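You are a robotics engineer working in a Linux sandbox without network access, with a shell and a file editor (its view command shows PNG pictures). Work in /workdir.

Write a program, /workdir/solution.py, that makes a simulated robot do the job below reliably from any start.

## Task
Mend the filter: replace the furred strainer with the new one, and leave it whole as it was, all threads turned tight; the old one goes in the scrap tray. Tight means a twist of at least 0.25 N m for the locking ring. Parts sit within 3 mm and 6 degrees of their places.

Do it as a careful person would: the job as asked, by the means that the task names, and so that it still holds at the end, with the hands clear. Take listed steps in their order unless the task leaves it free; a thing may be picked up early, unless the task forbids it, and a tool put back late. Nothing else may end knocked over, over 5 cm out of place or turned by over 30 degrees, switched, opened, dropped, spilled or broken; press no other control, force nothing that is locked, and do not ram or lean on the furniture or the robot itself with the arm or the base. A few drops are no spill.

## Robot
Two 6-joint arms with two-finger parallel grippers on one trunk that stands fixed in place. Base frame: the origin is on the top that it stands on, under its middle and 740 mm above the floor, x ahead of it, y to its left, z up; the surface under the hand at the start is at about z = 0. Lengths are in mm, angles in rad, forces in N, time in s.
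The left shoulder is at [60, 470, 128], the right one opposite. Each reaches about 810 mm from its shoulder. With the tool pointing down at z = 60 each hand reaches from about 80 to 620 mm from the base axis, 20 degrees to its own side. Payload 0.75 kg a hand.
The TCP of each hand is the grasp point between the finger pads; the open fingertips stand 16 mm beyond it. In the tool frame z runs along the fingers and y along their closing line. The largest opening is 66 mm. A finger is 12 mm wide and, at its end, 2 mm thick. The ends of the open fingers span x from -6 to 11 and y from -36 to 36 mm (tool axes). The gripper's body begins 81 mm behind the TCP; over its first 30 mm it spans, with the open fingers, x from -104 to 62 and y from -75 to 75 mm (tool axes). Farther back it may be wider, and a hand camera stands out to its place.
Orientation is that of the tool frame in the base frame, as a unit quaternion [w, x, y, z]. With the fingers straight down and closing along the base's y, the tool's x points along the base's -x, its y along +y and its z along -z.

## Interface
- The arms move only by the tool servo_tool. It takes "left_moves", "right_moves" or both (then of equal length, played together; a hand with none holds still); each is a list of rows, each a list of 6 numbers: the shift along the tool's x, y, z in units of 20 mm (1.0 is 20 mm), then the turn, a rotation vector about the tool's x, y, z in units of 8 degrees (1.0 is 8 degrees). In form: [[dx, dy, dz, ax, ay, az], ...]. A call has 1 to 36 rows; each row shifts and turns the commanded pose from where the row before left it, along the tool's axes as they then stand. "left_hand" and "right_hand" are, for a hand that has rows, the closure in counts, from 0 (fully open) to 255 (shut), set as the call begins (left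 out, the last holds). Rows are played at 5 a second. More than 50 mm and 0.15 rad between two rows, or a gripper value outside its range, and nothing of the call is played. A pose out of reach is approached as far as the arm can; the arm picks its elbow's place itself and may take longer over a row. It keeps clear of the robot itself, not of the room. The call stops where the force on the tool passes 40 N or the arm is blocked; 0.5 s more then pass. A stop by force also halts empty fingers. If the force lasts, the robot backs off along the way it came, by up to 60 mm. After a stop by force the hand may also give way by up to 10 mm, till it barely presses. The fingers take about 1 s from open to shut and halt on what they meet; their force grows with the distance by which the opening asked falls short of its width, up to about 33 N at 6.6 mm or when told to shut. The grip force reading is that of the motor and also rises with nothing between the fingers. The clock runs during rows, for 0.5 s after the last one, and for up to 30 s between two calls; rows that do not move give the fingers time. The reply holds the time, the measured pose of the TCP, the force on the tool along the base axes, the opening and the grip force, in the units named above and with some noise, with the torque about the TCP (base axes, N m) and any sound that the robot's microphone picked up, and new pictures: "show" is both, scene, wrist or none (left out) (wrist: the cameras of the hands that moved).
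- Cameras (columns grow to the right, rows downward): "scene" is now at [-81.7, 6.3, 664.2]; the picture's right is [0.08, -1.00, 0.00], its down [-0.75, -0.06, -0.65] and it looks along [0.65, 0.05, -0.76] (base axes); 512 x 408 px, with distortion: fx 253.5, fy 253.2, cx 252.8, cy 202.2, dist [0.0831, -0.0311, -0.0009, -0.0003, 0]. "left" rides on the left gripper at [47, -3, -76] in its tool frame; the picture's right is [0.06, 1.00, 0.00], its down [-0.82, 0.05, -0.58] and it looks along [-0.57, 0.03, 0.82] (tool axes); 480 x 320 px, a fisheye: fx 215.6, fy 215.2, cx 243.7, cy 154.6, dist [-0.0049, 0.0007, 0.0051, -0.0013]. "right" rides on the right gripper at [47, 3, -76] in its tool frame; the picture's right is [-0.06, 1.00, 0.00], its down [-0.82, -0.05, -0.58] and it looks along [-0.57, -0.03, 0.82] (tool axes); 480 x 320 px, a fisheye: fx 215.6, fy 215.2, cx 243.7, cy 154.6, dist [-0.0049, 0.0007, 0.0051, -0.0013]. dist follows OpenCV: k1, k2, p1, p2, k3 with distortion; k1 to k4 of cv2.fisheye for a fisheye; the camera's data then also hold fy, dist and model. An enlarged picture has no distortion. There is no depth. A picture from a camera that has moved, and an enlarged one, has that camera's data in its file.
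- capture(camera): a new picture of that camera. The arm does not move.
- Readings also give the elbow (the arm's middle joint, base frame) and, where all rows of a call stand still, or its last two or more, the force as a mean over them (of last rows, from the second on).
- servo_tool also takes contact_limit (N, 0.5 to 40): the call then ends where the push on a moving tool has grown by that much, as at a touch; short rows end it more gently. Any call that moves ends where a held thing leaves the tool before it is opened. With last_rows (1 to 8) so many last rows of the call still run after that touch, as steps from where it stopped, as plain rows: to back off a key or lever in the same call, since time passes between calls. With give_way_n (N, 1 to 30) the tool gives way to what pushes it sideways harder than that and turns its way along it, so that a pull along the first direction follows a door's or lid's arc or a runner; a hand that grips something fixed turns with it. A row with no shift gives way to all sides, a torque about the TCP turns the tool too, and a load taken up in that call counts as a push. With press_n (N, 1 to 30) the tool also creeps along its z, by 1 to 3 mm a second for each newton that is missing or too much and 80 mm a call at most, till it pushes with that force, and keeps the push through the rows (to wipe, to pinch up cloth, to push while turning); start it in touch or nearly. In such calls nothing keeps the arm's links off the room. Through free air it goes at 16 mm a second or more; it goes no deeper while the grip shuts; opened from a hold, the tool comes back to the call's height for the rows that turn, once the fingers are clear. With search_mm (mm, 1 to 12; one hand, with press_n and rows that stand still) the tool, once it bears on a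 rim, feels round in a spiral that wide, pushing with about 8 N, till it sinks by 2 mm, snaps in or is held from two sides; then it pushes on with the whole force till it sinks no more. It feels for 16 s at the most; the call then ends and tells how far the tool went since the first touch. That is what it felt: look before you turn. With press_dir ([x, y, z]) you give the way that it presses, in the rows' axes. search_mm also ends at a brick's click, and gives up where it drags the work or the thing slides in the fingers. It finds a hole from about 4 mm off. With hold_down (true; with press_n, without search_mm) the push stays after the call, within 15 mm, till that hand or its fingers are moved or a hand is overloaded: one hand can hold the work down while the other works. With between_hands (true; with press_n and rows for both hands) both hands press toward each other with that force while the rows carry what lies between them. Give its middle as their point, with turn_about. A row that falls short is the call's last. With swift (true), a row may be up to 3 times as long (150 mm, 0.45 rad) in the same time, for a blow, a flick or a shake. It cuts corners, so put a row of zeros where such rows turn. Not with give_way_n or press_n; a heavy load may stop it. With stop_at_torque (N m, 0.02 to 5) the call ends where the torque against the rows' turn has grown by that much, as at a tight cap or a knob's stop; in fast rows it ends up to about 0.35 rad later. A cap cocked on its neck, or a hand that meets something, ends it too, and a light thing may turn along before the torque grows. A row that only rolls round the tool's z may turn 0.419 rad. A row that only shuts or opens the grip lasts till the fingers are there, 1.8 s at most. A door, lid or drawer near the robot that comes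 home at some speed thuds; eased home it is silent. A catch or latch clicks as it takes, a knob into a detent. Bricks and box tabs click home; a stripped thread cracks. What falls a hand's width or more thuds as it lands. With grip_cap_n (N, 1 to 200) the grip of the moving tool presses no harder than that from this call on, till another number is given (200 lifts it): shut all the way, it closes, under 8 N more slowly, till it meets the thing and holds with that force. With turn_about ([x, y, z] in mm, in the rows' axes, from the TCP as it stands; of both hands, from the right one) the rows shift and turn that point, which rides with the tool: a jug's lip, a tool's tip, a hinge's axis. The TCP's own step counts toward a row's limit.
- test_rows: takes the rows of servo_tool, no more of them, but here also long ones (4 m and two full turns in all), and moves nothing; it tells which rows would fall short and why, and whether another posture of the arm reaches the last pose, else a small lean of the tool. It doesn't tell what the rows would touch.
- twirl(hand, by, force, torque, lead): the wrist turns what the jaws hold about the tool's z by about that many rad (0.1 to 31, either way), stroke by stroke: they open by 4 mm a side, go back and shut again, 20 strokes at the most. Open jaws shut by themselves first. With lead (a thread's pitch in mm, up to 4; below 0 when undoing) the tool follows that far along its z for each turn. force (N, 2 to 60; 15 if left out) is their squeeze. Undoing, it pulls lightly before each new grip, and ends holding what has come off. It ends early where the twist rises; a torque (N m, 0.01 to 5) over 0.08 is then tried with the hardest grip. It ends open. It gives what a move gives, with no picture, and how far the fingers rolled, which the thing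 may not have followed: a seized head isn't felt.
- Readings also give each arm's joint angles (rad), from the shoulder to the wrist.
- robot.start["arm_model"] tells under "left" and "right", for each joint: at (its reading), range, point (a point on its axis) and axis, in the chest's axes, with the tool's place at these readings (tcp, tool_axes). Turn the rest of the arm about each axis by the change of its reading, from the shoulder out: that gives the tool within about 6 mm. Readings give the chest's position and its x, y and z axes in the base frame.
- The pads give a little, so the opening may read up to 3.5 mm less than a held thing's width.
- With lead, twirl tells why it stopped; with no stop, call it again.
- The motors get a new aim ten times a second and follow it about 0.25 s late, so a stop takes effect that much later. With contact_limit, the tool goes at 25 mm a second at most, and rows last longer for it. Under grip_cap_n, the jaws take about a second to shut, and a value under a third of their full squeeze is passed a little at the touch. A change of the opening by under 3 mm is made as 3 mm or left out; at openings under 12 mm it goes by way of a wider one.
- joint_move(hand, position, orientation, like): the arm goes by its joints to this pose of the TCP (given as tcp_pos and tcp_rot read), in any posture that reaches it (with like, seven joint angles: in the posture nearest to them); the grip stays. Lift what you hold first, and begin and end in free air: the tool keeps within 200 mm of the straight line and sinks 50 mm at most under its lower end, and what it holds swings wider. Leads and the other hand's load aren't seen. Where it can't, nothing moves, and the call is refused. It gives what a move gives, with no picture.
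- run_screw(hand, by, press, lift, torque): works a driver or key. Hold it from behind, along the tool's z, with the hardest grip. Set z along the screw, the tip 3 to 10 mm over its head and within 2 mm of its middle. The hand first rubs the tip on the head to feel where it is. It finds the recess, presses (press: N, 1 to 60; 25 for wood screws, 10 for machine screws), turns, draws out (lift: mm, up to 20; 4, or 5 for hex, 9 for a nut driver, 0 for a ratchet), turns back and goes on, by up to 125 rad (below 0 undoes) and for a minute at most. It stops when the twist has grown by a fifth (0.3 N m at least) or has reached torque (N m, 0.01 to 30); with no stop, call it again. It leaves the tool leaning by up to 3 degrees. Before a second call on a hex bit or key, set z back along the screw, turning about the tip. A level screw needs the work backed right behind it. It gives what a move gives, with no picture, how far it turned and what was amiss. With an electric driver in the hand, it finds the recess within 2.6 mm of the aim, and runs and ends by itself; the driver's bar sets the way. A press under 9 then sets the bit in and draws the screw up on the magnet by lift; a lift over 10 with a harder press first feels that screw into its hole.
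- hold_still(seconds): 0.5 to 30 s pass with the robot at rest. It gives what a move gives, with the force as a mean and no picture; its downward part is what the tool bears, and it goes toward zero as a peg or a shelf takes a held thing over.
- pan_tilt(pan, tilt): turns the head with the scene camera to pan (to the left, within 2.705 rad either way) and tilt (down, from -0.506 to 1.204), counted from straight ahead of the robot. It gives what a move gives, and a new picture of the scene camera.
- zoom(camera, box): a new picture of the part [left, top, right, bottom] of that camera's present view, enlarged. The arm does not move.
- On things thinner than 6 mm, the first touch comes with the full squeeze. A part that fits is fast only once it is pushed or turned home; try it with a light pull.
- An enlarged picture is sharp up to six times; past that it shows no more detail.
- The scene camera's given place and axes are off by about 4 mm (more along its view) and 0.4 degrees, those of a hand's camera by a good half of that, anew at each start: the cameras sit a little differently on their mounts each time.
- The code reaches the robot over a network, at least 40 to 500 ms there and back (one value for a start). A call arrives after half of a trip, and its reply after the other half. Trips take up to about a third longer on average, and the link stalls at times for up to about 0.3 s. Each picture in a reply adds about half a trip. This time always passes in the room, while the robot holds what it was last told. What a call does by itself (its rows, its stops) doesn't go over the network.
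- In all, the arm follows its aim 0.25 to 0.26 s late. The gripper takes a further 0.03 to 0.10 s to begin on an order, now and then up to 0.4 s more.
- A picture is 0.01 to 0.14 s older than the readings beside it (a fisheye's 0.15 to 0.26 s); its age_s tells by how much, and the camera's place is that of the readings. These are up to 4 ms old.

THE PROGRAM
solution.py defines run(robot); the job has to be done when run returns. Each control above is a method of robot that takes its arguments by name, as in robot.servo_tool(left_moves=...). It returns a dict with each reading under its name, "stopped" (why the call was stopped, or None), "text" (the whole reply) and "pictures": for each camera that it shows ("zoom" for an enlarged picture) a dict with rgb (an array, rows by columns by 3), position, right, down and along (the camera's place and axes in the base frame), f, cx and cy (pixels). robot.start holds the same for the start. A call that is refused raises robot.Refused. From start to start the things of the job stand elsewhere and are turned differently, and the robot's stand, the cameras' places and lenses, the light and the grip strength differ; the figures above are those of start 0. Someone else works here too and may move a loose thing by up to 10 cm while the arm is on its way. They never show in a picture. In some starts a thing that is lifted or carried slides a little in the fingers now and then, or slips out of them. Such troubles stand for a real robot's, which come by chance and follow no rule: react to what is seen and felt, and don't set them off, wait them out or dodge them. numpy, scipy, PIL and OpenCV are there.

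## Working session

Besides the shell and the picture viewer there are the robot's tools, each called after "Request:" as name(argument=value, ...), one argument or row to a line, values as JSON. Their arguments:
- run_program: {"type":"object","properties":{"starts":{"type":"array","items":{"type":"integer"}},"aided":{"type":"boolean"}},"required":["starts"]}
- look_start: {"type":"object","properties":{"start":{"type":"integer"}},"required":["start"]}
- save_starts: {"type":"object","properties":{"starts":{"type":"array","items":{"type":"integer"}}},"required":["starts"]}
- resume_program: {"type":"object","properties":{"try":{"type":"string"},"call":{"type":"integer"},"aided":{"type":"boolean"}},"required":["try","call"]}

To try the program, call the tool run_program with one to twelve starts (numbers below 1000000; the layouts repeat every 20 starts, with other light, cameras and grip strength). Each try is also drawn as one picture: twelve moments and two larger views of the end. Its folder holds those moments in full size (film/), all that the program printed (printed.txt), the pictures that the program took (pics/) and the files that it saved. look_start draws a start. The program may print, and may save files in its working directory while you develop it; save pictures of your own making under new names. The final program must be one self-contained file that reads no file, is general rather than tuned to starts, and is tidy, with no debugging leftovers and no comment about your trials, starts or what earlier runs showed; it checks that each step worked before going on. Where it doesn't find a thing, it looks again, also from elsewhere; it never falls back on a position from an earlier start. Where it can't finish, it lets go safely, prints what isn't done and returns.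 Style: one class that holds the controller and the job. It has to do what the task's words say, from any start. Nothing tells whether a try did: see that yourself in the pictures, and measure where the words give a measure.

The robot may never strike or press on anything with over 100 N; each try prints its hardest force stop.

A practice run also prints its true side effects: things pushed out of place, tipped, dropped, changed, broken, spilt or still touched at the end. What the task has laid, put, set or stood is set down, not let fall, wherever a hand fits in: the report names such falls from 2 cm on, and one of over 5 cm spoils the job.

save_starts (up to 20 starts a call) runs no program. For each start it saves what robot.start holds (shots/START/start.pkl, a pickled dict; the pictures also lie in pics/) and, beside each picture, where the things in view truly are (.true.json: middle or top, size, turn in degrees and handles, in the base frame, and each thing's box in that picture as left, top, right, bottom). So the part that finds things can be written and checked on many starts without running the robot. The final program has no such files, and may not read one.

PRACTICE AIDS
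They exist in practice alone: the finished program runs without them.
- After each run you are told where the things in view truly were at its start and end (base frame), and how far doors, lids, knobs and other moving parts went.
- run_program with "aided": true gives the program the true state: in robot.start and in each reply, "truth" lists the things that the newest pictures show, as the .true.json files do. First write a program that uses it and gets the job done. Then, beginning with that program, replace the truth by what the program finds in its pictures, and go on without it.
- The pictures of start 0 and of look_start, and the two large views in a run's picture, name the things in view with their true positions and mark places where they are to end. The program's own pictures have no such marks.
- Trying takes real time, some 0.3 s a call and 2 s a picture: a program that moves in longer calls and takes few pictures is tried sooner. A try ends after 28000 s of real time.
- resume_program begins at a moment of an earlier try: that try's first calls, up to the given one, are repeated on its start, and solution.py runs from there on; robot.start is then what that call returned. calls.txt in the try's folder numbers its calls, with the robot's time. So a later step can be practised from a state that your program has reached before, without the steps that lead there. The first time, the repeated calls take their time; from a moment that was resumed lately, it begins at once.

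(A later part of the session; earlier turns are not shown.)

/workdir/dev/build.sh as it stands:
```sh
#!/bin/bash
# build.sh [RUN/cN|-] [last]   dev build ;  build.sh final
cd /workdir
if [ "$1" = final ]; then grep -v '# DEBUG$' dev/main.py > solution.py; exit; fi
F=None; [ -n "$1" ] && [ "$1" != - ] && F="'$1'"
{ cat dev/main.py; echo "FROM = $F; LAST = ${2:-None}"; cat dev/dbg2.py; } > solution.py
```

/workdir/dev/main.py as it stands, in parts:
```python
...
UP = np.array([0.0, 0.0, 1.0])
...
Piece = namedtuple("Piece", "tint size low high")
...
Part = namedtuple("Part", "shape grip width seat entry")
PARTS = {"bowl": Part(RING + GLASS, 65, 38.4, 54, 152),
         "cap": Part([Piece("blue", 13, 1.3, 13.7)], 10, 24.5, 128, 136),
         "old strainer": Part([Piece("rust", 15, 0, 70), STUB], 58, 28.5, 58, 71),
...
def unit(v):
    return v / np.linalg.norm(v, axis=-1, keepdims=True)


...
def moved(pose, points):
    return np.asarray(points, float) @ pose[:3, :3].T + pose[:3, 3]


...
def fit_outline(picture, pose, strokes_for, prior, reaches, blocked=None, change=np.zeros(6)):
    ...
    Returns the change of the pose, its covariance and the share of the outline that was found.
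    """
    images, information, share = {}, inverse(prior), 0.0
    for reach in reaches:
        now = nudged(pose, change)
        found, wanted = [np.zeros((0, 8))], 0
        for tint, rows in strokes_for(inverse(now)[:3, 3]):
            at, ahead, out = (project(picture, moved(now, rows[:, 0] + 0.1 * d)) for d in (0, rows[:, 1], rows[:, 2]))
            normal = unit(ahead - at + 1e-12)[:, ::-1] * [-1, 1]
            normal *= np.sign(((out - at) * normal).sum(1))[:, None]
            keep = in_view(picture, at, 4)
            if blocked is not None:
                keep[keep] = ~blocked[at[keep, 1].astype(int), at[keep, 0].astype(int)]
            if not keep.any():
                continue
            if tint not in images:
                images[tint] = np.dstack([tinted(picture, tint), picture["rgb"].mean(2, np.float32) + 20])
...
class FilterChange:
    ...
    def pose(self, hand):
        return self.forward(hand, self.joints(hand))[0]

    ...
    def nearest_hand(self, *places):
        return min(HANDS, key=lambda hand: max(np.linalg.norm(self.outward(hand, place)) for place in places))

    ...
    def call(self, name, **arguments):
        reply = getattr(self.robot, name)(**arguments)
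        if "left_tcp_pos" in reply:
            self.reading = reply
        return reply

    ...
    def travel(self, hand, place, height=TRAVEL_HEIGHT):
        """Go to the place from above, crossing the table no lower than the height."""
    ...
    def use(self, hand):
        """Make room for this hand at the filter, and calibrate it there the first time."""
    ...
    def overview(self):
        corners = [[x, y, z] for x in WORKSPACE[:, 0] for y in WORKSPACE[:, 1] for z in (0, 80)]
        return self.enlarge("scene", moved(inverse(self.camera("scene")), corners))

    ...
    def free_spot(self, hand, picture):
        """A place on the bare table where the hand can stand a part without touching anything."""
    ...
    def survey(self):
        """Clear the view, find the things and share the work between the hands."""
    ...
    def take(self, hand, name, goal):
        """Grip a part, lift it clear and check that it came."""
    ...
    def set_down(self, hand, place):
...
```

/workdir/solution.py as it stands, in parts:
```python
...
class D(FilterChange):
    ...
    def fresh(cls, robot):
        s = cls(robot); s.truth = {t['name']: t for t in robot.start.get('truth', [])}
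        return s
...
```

View /tmp/m.png

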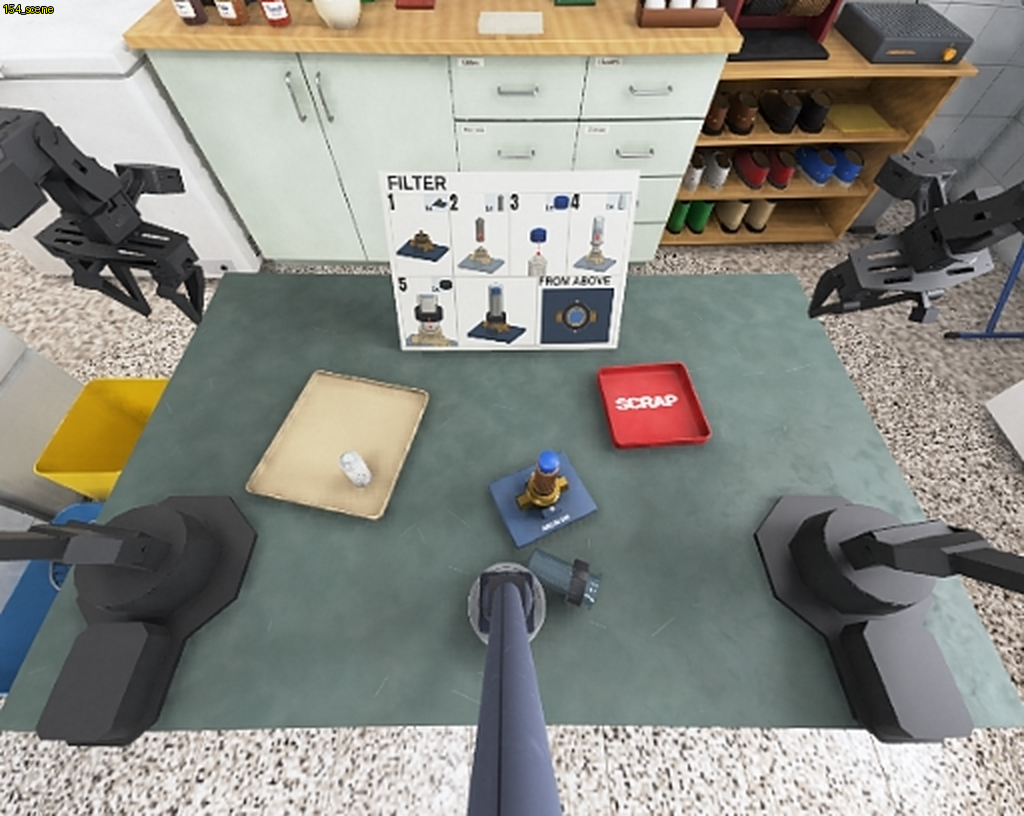

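```bash
cd /workdir && python3 - <<'E'
s=open('dev/main.py').read()
s=s.replace("return v / np.linalg.norm(v, axis=-1, keepdims=True)","return v / (np.linalg.norm(v, axis=-1, keepdims=True) + 1e-12)")
s=s.replace("normal = unit(ahead - at + 1e-12)","normal = unit(ahead - at)")
s=s.replace('Part([Piece("blue", 13, 1.3, 13.7)], 10,','Part([Piece("blue", 13, 1.3, 13.7)], 12.5,')
open('dev/main.py','w').write(s)
E
cat > dev/x27.py <<'E'

def run(robot):
    import contextlib
    d = D.fresh(robot)
    log = open('log.txt', 'w')
    out = []
    name = 'new strainer'
    def state(hand):
        r = d.call('capture', camera=hand)
        t = d.truth[name]
        return (np.array(t['centre']) - moved(d.pose(hand) @ d.guide[hand], UP * 39)).round(), t['tilt']
    with contextlib.redirect_stdout(log):
        try:
            d.survey()
            hand = d.nearest_hand(d.places[name])
            d.use(hand)
            home = d.places[name].copy()
            del d.spots['cap'], d.spots['bowl']
            spot = d.free_spot(hand, d.overview())
            for i in range(5):
                goal = (spot, home)[i % 2]
                d.take(hand, name, goal)
                a = state(hand)
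                d.travel(hand, goal + UP * 115, 115)
                b = state(hand)
                out.append('%d: %s %s | %s %s' % (i, *a, *b))
                d.set_down(hand, goal)
        except (RuntimeError, robot.Refused) as e:
            d.call('hold_still', seconds=3.0); d.call('capture', camera='scene')
            out.append('TROUBLE %s call %d %s' % (e, d.ncall, d.truth[name]))
    log.close()
    print('\n'.join(out + [l.strip() for l in open('log.txt') if 'TEXT' in l or 'STOPPED' in l]))
E
dev/build.sh - && cat dev/x27.py >> solution.py
```

```text
(no output)
```

Request:
run_program(
  starts=[10,14,15,16,17,18,19,20,21,22,23,24],
  aided=true,
)

```text
start 10: the program ran to its end; ended at 182 s after 159 calls; force stops 0; side effects: none; picture: runs/027_start10/film.png
truly, at the start (base frame, mm): inlet filter head middle [235.0, -56.0, 36.0], turned -91.0 degrees; new strainer middle [202.0, 255.0, 43.0], turned -116.0 degrees; centring cap middle [235.0, -56.0, 136.0], turned -91.0 degrees; filter bowl middle [235.0, -56.0, 103.0], turned -91.0 degrees; locking ring middle [235.0, -56.0, 54.0], turned -91.0 degrees; furred strainer middle [235.0, -56.0, 97.0], turned -91.0 degrees; scrap top [288.0, -253.0, 4.0], turned -107.0 degrees; scrap tray middle [288.0, -253.0, 13.0], turned -107.0 degrees; filter leaflet middle [555.0, -10.0, 133.0], turned -90.0 degrees; cartridge tray middle [280.0, 278.0, 7.0], turned -116.0 degrees
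truly, at the end (base frame, mm): inlet filter head middle [235.0, -56.0, 36.0], turned -91.0 degrees; new strainer middle [183.0, 103.0, 39.0], turned -144.0 degrees; centring cap middle [235.0, -56.0, 136.0], turned -91.0 degrees; filter bowl middle [235.0, -56.0, 103.0], turned -91.0 degrees; locking ring middle [235.0, -56.0, 54.0], turned -91.0 degrees; furred strainer middle [235.0, -56.0, 97.0], turned -91.0 degrees; scrap top [288.0, -253.0, 4.0], turned -107.0 degrees; cartridge tray middle [280.0, 278.0, 7.0], turned -116.0 degrees; scrap tray middle [288.0, -253.0, 13.0], turned -107.0 degrees; filter leaflet middle [555.0, -10.0, 133.0], turned -90.0 degrees
0: [-1.  0.  1.] 0 | [-1. -2.  1.] 1
1: [-1. -1.  0.] 0 | [-2.  0. -0.] 0
2: [-1. -2.  3.] 1 | [-1. -3.  2.] 1
3: [-1. -1.  1.] 1 | [-2. -0. -0.] 1
4: [-2. -1.  2.] 0 | [-2. -1.  1.] 0

start 14: the program ran to its end; ended at 181 s after 159 calls; force stops 0; side effects: none; picture: runs/027_start14/film.png
truly, at the start (base frame, mm): inlet filter head middle [273.0, -125.0, 36.0], turned -112.0 degrees; new strainer middle [284.0, 88.0, 43.0], turned -68.0 degrees; centring cap middle [273.0, -125.0, 136.0], turned -112.0 degrees; filter bowl middle [273.0, -125.0, 103.0], turned -112.0 degrees; locking ring middle [273.0, -125.0, 54.0], turned -112.0 degrees; furred strainer middle [273.0, -125.0, 97.0], turned -112.0 degrees; scrap top [327.0, -321.0, 4.0], turned -79.0 degrees; scrap tray middle [327.0, -321.0, 13.0], turned -79.0 degrees; cartridge tray middle [319.0, 162.0, 7.0], turned -68.0 degrees
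truly, at the end (base frame, mm): inlet filter head middle [273.0, -125.0, 36.0], turned -112.0 degrees; new strainer middle [164.0, -5.0, 39.0], turned -92.0 degrees; centring cap middle [273.0, -125.0, 136.0], turned -112.0 degrees; filter bowl middle [273.0, -125.0, 103.0], turned -112.0 degrees; locking ring middle [273.0, -125.0, 54.0], turned -112.0 degrees; furred strainer middle [273.0, -125.0, 97.0], turned -112.0 degrees; scrap top [327.0, -321.0, 4.0], turned -79.0 degrees; cartridge tray middle [319.0, 162.0, 7.0], turned -68.0 degrees; scrap tray middle [327.0, -321.0, 13.0], turned -79.0 degrees; filter leaflet middle [605.0, -23.0, 133.0], turned -89.0 degrees
0: [-0.  2. -1.] 0 | [-0.  2.  0.] 1
1: [ 0.  3. -1.] 1 | [-1.  3. -2.] 2
2: [-0.  3. -1.] 1 | [ 0.  2. -0.] 0
3: [ 0.  3. -1.] 0 | [-0.  2. -1.] 0
4: [ 0.  3. -0.] 0 | [ 0.  2. -1.] 1

start 15: the program ran to its end; ended at 252 s after 172 calls; force stops 0; side effects: none; picture: runs/027_start15/film.png
truly, at the start (base frame, mm): inlet filter head middle [206.0, 20.0, 36.0], turned -98.0 degrees; new strainer middle [243.0, 238.0, 43.0], turned -82.0 degrees; centring cap middle [206.0, 20.0, 136.0], turned -98.0 degrees; filter bowl middle [206.0, 20.0, 103.0], turned -98.0 degrees; locking ring middle [206.0, 20.0, 54.0], turned -98.0 degrees; furred strainer middle [206.0, 20.0, 97.0], turned -98.0 degrees; scrap top [257.0, -192.0, 4.0], turned -87.0 degrees; scrap tray middle [257.0, -192.0, 13.0], turned -87.0 degrees; cartridge tray middle [294.0, 301.0, 7.0], turned -82.0 degrees; filter leaflet middle [555.0, 111.0, 133.0], turned -90.0 degrees
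truly, at the end (base frame, mm): inlet filter head middle [206.0, 20.0, 36.0], turned -98.0 degrees; new strainer middle [93.0, 133.0, 39.0], turned -114.0 degrees; centring cap middle [206.0, 20.0, 136.0], turned -98.0 degrees; filter bowl middle [206.0, 20.0, 103.0], turned -98.0 degrees; locking ring middle [206.0, 20.0, 54.0], turned -98.0 degrees; furred strainer middle [206.0, 20.0, 97.0], turned -98.0 degrees; scrap top [257.0, -192.0, 4.0], turned -87.0 degrees; cartridge tray middle [294.0, 301.0, 7.0], turned -82.0 degrees; scrap tray middle [257.0, -192.0, 13.0], turned -87.0 degrees
0: [-2.  2.  2.] 0 | [0. 3. 4.] 0
1: [1. 5. 5.] 0 | [-2.  4.  3.] 1
2: [-2.  2.  2.] 0 | [1. 3. 4.] 1
3: [2. 2. 5.] 1 | [-2.  2.  1.] 1
4: [-1.  1.  3.] 1 | [1. 2. 4.] 1

start 16: the program ran to its end; ended at 156 s after 158 calls; force stops 0; side effects: none; picture: runs/027_start16/film.png
truly, at the start (base frame, mm): inlet filter head middle [253.0, 40.0, 36.0], turned -36.0 degrees; new strainer middle [301.0, 225.0, 43.0], turned -77.0 degrees; centring cap middle [253.0, 40.0, 136.0], turned -36.0 degrees; filter bowl middle [253.0, 40.0, 103.0], turned -36.0 degrees; locking ring middle [253.0, 40.0, 54.0], turned -36.0 degrees; furred strainer middle [253.0, 40.0, 97.0], turned -36.0 degrees; scrap top [312.0, -198.0, 4.0], turned -85.0 degrees; scrap tray middle [312.0, -198.0, 13.0], turned -85.0 degrees; cartridge tray middle [347.0, 292.0, 7.0], turned -77.0 degrees; filter leaflet middle [605.0, 40.0, 133.0], turned -90.0 degrees
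truly, at the end (base frame, mm): inlet filter head middle [253.0, 40.0, 36.0], turned -36.0 degrees; new strainer middle [122.0, 129.0, 39.0], turned -112.0 degrees; centring cap middle [253.0, 40.0, 136.0], turned -36.0 degrees; filter bowl middle [253.0, 40.0, 103.0], turned -36.0 degrees; locking ring middle [253.0, 40.0, 54.0], turned -36.0 degrees; furred strainer middle [253.0, 40.0, 97.0], turned -36.0 degrees; scrap top [312.0, -198.0, 4.0], turned -85.0 degrees; cartridge tray middle [347.0, 292.0, 7.0], turned -77.0 degrees; scrap tray middle [312.0, -198.0, 13.0], turned -85.0 degrees
0: [ 2. -5.  4.] 1 | [ 0. -5.  3.] 1
1: [-0. -5.  2.] 0 | [ 1. -4.  4.] 1
2: [ 3. -5.  4.] 0 | [ 1. -7.  2.] 1
3: [ 0. -5.  1.] 0 | [ 1. -3.  3.] 1
4: [ 2. -4.  3.] 1 | [ 0. -5.  2.] 1

start 17: the program ran to its end; ended at 158 s after 159 calls; force stops 0; side effects: none; picture: runs/027_start17/film.png
truly, at the start (base frame, mm): inlet filter head middle [209.0, 41.0, 36.0], turned -78.0 degrees; new strainer middle [254.0, 271.0, 43.0], turned -100.0 degrees; centring cap middle [209.0, 41.0, 136.0], turned -78.0 degrees; filter bowl middle [209.0, 41.0, 103.0], turned -78.0 degrees; locking ring middle [209.0, 41.0, 54.0], turned -78.0 degrees; furred strainer middle [209.0, 41.0, 97.0], turned -78.0 degrees; scrap top [351.0, -245.0, 4.0], turned -116.0 degrees; cartridge tray middle [322.0, 315.0, 7.0], turned -100.0 degrees; scrap tray middle [351.0, -245.0, 13.0], turned -116.0 degrees; filter leaflet middle [605.0, 40.0, 133.0], turned -90.0 degrees
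truly, at the end (base frame, mm): inlet filter head middle [209.0, 41.0, 36.0], turned -78.0 degrees; new strainer middle [98.0, 156.0, 39.0], turned -133.0 degrees; centring cap middle [209.0, 41.0, 136.0], turned -78.0 degrees; filter bowl middle [209.0, 41.0, 103.0], turned -78.0 degrees; locking ring middle [209.0, 41.0, 54.0], turned -78.0 degrees; furred strainer middle [209.0, 41.0, 97.0], turned -78.0 degrees; scrap top [351.0, -245.0, 4.0], turned -116.0 degrees; cartridge tray middle [322.0, 315.0, 7.0], turned -100.0 degrees; scrap tray middle [351.0, -245.0, 13.0], turned -116.0 degrees
0: [5. 5. 1.] 1 | [6. 1. 1.] 1
1: [ 7.  0. -1.] 0 | [ 8.  4. -2.] 2
2: [7. 4. 2.] 1 | [ 6. -1.  2.] 0
3: [ 7. -1.  2.] 1 | [7. 4. 1.] 2
4: [7. 4. 1.] 1 | [ 7. -0.  1.] 0

start 18: the program ran to its end; ended at 189 s after 162 calls; force stops 0; side effects: none; picture: runs/027_start18/film.png
truly, at the start (base frame, mm): inlet filter head middle [378.0, 32.0, 36.0], turned -62.0 degrees; new strainer middle [268.0, 221.0, 43.0], turned -78.0 degrees; centring cap middle [378.0, 32.0, 136.0], turned -62.0 degrees; filter bowl middle [378.0, 32.0, 103.0], turned -62.0 degrees; locking ring middle [378.0, 32.0, 54.0], turned -62.0 degrees; furred strainer middle [378.0, 32.0, 97.0], turned -62.0 degrees; scrap top [375.0, -191.0, 4.0], turned -61.0 degrees; cartridge tray middle [316.0, 287.0, 7.0], turned -78.0 degrees; scrap tray middle [375.0, -191.0, 13.0], turned -61.0 degrees; filter leaflet middle [605.0, 40.0, 133.0], turned -90.0 degrees
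truly, at the end (base frame, mm): inlet filter head middle [378.0, 32.0, 36.0], turned -62.0 degrees; new strainer middle [222.0, -8.0, 39.0], turned -97.0 degrees; centring cap middle [378.0, 32.0, 136.0], turned -62.0 degrees; filter bowl middle [378.0, 32.0, 103.0], turned -62.0 degrees; locking ring middle [378.0, 32.0, 54.0], turned -62.0 degrees; furred strainer middle [378.0, 32.0, 97.0], turned -62.0 degrees; scrap top [375.0, -191.0, 4.0], turned -61.0 degrees; scrap tray middle [375.0, -191.0, 13.0], turned -61.0 degrees; cartridge tray middle [316.0, 287.0, 7.0], turned -78.0 degrees; filter leaflet middle [605.0, 40.0, 133.0], turned -90.0 degrees
0: [ 1. -2.  2.] 1 | [-3. -1.  2.] 1
1: [-2. -0.  2.] 1 | [ 1. -1.  1.] 2
2: [ 0. -1.  1.] 1 | [-3. -1.  2.] 0
3: [-3. -0.  2.] 0 | [ 1. -2.  1.] 2
4: [ 1. -1.  1.] 1 | [-3. -1.  2.] 1

start 19: the program ran to its end; ended at 160 s after 158 calls; force stops 0; side effects: none; picture: runs/027_start19/film.png
truly, at the start (base frame, mm): inlet filter head middle [396.0, 63.0, 36.0], turned -120.0 degrees; new strainer middle [250.0, 289.0, 43.0], turned -91.0 degrees; centring cap middle [396.0, 63.0, 136.0], turned -120.0 degrees; filter bowl middle [396.0, 63.0, 103.0], turned -120.0 degrees; locking ring middle [396.0, 63.0, 54.0], turned -120.0 degrees; furred strainer middle [396.0, 63.0, 97.0], turned -120.0 degrees; scrap top [345.0, -163.0, 4.0], turned -112.0 degrees; scrap tray middle [345.0, -163.0, 13.0], turned -112.0 degrees; cartridge tray middle [311.0, 343.0, 7.0], turned -91.0 degrees; filter leaflet middle [605.0, 90.0, 133.0], turned -90.0 degrees
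truly, at the end (base frame, mm): inlet filter head middle [396.0, 63.0, 36.0], turned -120.0 degrees; new strainer middle [243.0, 105.0, 39.0], turned -109.0 degrees; centring cap middle [396.0, 63.0, 136.0], turned -120.0 degrees; filter bowl middle [396.0, 63.0, 103.0], turned -120.0 degrees; locking ring middle [396.0, 63.0, 54.0], turned -120.0 degrees; furred strainer middle [396.0, 63.0, 97.0], turned -120.0 degrees; scrap top [345.0, -163.0, 4.0], turned -112.0 degrees; cartridge tray middle [311.0, 343.0, 7.0], turned -91.0 degrees; scrap tray middle [345.0, -163.0, 13.0], turned -112.0 degrees; filter leaflet middle [605.0, 90.0, 133.0], turned -90.0 degrees
0: [-1.  7.  2.] 0 | [-1.  5.  2.] 1
1: [-2.  7.  3.] 1 | [-2.  8.  3.] 1
2: [-1.  7.  3.] 1 | [-1.  7.  3.] 1
3: [-1.  7.  2.] 0 | [-2.  7.  1.] 1
4: [-1.  6.  2.] 1 | [-2.  6.  2.] 1

start 20: the program ran to its end; ended at 227 s after 170 calls; force stops 0; side effects: none; picture: runs/027_start20/film.png
truly, at the start (base frame, mm): inlet filter head middle [314.0, -22.0, 36.0], turned -52.0 degrees; new strainer middle [278.0, 219.0, 43.0], turned -78.0 degrees; centring cap middle [314.0, -22.0, 136.0], turned -52.0 degrees; filter bowl middle [314.0, -22.0, 103.0], turned -52.0 degrees; locking ring middle [314.0, -22.0, 54.0], turned -52.0 degrees; furred strainer middle [314.0, -22.0, 97.0], turned -52.0 degrees; scrap top [329.0, -214.0, 4.0], turned -96.0 degrees; scrap tray middle [329.0, -214.0, 13.0], turned -96.0 degrees; cartridge tray middle [325.0, 285.0, 7.0], turned -78.0 degrees; filter leaflet middle [605.0, 40.0, 133.0], turned -90.0 degrees
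truly, at the end (base frame, mm): inlet filter head middle [314.0, -22.0, 36.0], turned -52.0 degrees; new strainer middle [168.0, 44.0, 39.0], turned -103.0 degrees; centring cap middle [314.0, -22.0, 136.0], turned -52.0 degrees; filter bowl middle [314.0, -22.0, 103.0], turned -52.0 degrees; locking ring middle [314.0, -22.0, 54.0], turned -52.0 degrees; furred strainer middle [314.0, -22.0, 97.0], turned -52.0 degrees; scrap top [329.0, -214.0, 4.0], turned -96.0 degrees; cartridge tray middle [325.0, 285.0, 7.0], turned -78.0 degrees; scrap tray middle [329.0, -214.0, 13.0], turned -96.0 degrees; filter leaflet middle [605.0, 40.0, 133.0], turned -90.0 degrees
0: [2. 3. 2.] 0 | [3. 3. 2.] 1
1: [3. 4. 1.] 1 | [2. 3. 2.] 2
2: [3. 2. 2.] 0 | [4. 2. 2.] 0
3: [3. 4. 3.] 1 | [1. 3. 2.] 1
4: [1. 4. 2.] 1 | [3. 4. 2.] 1

start 21: the program ran to its end; ended at 157 s after 160 calls; force stops 0; side effects: none; picture: runs/027_start21/film.png
truly, at the start (base frame, mm): inlet filter head middle [385.0, 1.0, 36.0], turned -82.0 degrees; new strainer middle [278.0, 171.0, 43.0], turned -74.0 degrees; centring cap middle [385.0, 1.0, 136.0], turned -82.0 degrees; filter bowl middle [385.0, 1.0, 103.0], turned -82.0 degrees; locking ring middle [385.0, 1.0, 54.0], turned -82.0 degrees; furred strainer middle [385.0, 1.0, 97.0], turned -82.0 degrees; scrap top [322.0, -254.0, 4.0], turned -110.0 degrees; scrap tray middle [322.0, -254.0, 13.0], turned -110.0 degrees; cartridge tray middle [321.0, 240.0, 7.0], turned -74.0 degrees; filter leaflet middle [605.0, -10.0, 133.0], turned -90.0 degrees
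truly, at the end (base frame, mm): inlet filter head middle [385.0, 1.0, 36.0], turned -82.0 degrees; new strainer middle [225.0, -2.0, 39.0], turned -86.0 degrees; centring cap middle [385.0, 1.0, 136.0], turned -82.0 degrees; filter bowl middle [385.0, 1.0, 103.0], turned -82.0 degrees; locking ring middle [385.0, 1.0, 54.0], turned -82.0 degrees; furred strainer middle [385.0, 1.0, 97.0], turned -82.0 degrees; scrap top [322.0, -254.0, 4.0], turned -110.0 degrees; cartridge tray middle [321.0, 240.0, 7.0], turned -74.0 degrees; scrap tray middle [322.0, -254.0, 13.0], turned -110.0 degrees; filter leaflet middle [605.0, -10.0, 133.0], turned -90.0 degrees
0: [-1.  0.  2.] 1 | [1. 0. 2.] 1
1: [-0.  1.  4.] 1 | [-2.  1.  3.] 1
2: [-1. -0.  2.] 2 | [ 1. -1.  2.] 1
3: [ 0. -0.  2.] 1 | [-1. -0.  1.] 2
4: [-1. -1.  2.] 0 | [ 0. -1.  3.] 0

start 22: the program ran to its end; ended at 158 s after 155 calls; force stops 0; side effects: none; picture: runs/027_start22/film.png
truly, at the start (base frame, mm): inlet filter head middle [298.0, 3.0, 36.0], turned -53.0 degrees; new strainer middle [231.0, 206.0, 43.0], turned -85.0 degrees; centring cap middle [298.0, 3.0, 136.0], turned -53.0 degrees; filter bowl middle [298.0, 3.0, 103.0], turned -53.0 degrees; locking ring middle [298.0, 3.0, 54.0], turned -53.0 degrees; furred strainer middle [298.0, 3.0, 97.0], turned -53.0 degrees; scrap top [276.0, -231.0, 4.0], turned -61.0 degrees; cartridge tray middle [286.0, 267.0, 7.0], turned -85.0 degrees; scrap tray middle [276.0, -231.0, 13.0], turned -61.0 degrees; filter leaflet middle [555.0, -10.0, 133.0], turned -90.0 degrees
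truly, at the end (base frame, mm): inlet filter head middle [298.0, 3.0, 36.0], turned -53.0 degrees; new strainer middle [143.0, 72.0, 39.0], turned -98.0 degrees; centring cap middle [298.0, 3.0, 136.0], turned -53.0 degrees; filter bowl middle [298.0, 3.0, 103.0], turned -53.0 degrees; locking ring middle [298.0, 3.0, 54.0], turned -53.0 degrees; furred strainer middle [298.0, 3.0, 97.0], turned -53.0 degrees; scrap top [276.0, -231.0, 4.0], turned -61.0 degrees; cartridge tray middle [286.0, 267.0, 7.0], turned -85.0 degrees; scrap tray middle [276.0, -231.0, 13.0], turned -61.0 degrees; filter leaflet middle [555.0, -10.0, 133.0], turned -90.0 degrees
0: [ 3. -1.  2.] 1 | [ 3. -1.  1.] 1
1: [ 3. -2.  2.] 1 | [ 4. -0.  2.] 1
2: [ 3. -1.  2.] 0 | [ 4. -2.  2.] 0
3: [ 4. -3.  2.] 1 | [ 3. -2.  2.] 1
4: [ 3. -2.  2.] 1 | [ 4. -2.  2.] 1

start 23: the program ran to its end; ended at 184 s after 155 calls; force stops 0; side effects: none; picture: runs/027_start23/film.png
truly, at the start (base frame, mm): inlet filter head middle [401.0, 53.0, 36.0], turned -124.0 degrees; new strainer middle [271.0, 253.0, 43.0], turned -83.0 degrees; centring cap middle [401.0, 53.0, 136.0], turned -124.0 degrees; filter bowl middle [401.0, 53.0, 103.0], turned -124.0 degrees; locking ring middle [401.0, 53.0, 54.0], turned -124.0 degrees; furred strainer middle [401.0, 53.0, 97.0], turned -124.0 degrees; scrap top [333.0, -219.0, 4.0], turned -84.0 degrees; scrap tray middle [333.0, -219.0, 13.0], turned -84.0 degrees; cartridge tray middle [324.0, 315.0, 7.0], turned -83.0 degrees; filter leaflet middle [611.0, 28.0, 133.0], turned -90.0 degrees
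truly, at the end (base frame, mm): inlet filter head middle [401.0, 53.0, 36.0], turned -124.0 degrees; new strainer middle [240.0, 35.0, 39.0], turned -108.0 degrees; centring cap middle [401.0, 53.0, 136.0], turned -124.0 degrees; filter bowl middle [401.0, 53.0, 103.0], turned -124.0 degrees; locking ring middle [401.0, 53.0, 54.0], turned -124.0 degrees; furred strainer middle [401.0, 53.0, 97.0], turned -124.0 degrees; scrap top [333.0, -219.0, 4.0], turned -84.0 degrees; scrap tray middle [333.0, -219.0, 13.0], turned -84.0 degrees; cartridge tray middle [324.0, 315.0, 7.0], turned -83.0 degrees; filter leaflet middle [611.0, 28.0, 133.0], turned -90.0 degrees
0: [-6.  0.  1.] 1 | [-7. -1.  1.] 1
1: [-8.  1.  1.] 1 | [-6.  1. -0.] 1
2: [-5. -0.  1.] 0 | [-8. -1.  1.] 1
3: [-7.  0.  1.] 2 | [-6.  1. -0.] 2
4: [-5. -1.  1.] 1 | [-8. -1.  1.] 1

start 24: the program ran to its end; ended at 159 s after 158 calls; force stops 0; side effects: none; picture: runs/027_start24/film.png
truly, at the start (base frame, mm): inlet filter head middle [317.0, 53.0, 36.0], turned -57.0 degrees; new strainer middle [227.0, 275.0, 43.0], turned -102.0 degrees; centring cap middle [317.0, 53.0, 136.0], turned -57.0 degrees; filter bowl middle [317.0, 53.0, 103.0], turned -57.0 degrees; locking ring middle [317.0, 53.0, 54.0], turned -57.0 degrees; furred strainer middle [317.0, 53.0, 97.0], turned -57.0 degrees; scrap top [292.0, -218.0, 4.0], turned -84.0 degrees; cartridge tray middle [297.0, 316.0, 7.0], turned -102.0 degrees; scrap tray middle [292.0, -218.0, 13.0], turned -84.0 degrees; filter leaflet middle [555.0, 40.0, 133.0], turned -90.0 degrees
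truly, at the end (base frame, mm): inlet filter head middle [317.0, 53.0, 36.0], turned -57.0 degrees; new strainer middle [167.0, -4.0, 39.0], turned -129.0 degrees; centring cap middle [317.0, 53.0, 136.0], turned -57.0 degrees; filter bowl middle [317.0, 53.0, 103.0], turned -57.0 degrees; locking ring middle [317.0, 53.0, 54.0], turned -57.0 degrees; furred strainer middle [317.0, 53.0, 97.0], turned -57.0 degrees; scrap top [292.0, -218.0, 4.0], turned -84.0 degrees; scrap tray middle [292.0, -218.0, 13.0], turned -84.0 degrees; cartridge tray middle [297.0, 316.0, 7.0], turned -102.0 degrees; filter leaflet middle [555.0, 40.0, 133.0], turned -90.0 degrees
0: [-1.  1.  3.] 2 | [ 3. -0.  4.] 2
1: [ 3. -1.  3.] 0 | [-0.  0.  1.] 2
2: [-1. -1.  3.] 0 | [ 4. -2.  4.] 1
3: [3. 2. 5.] 1 | [-1.  1.  4.] 2
4: [-0. -0.  2.] 0 | [ 3. -1.  3.] 1
```

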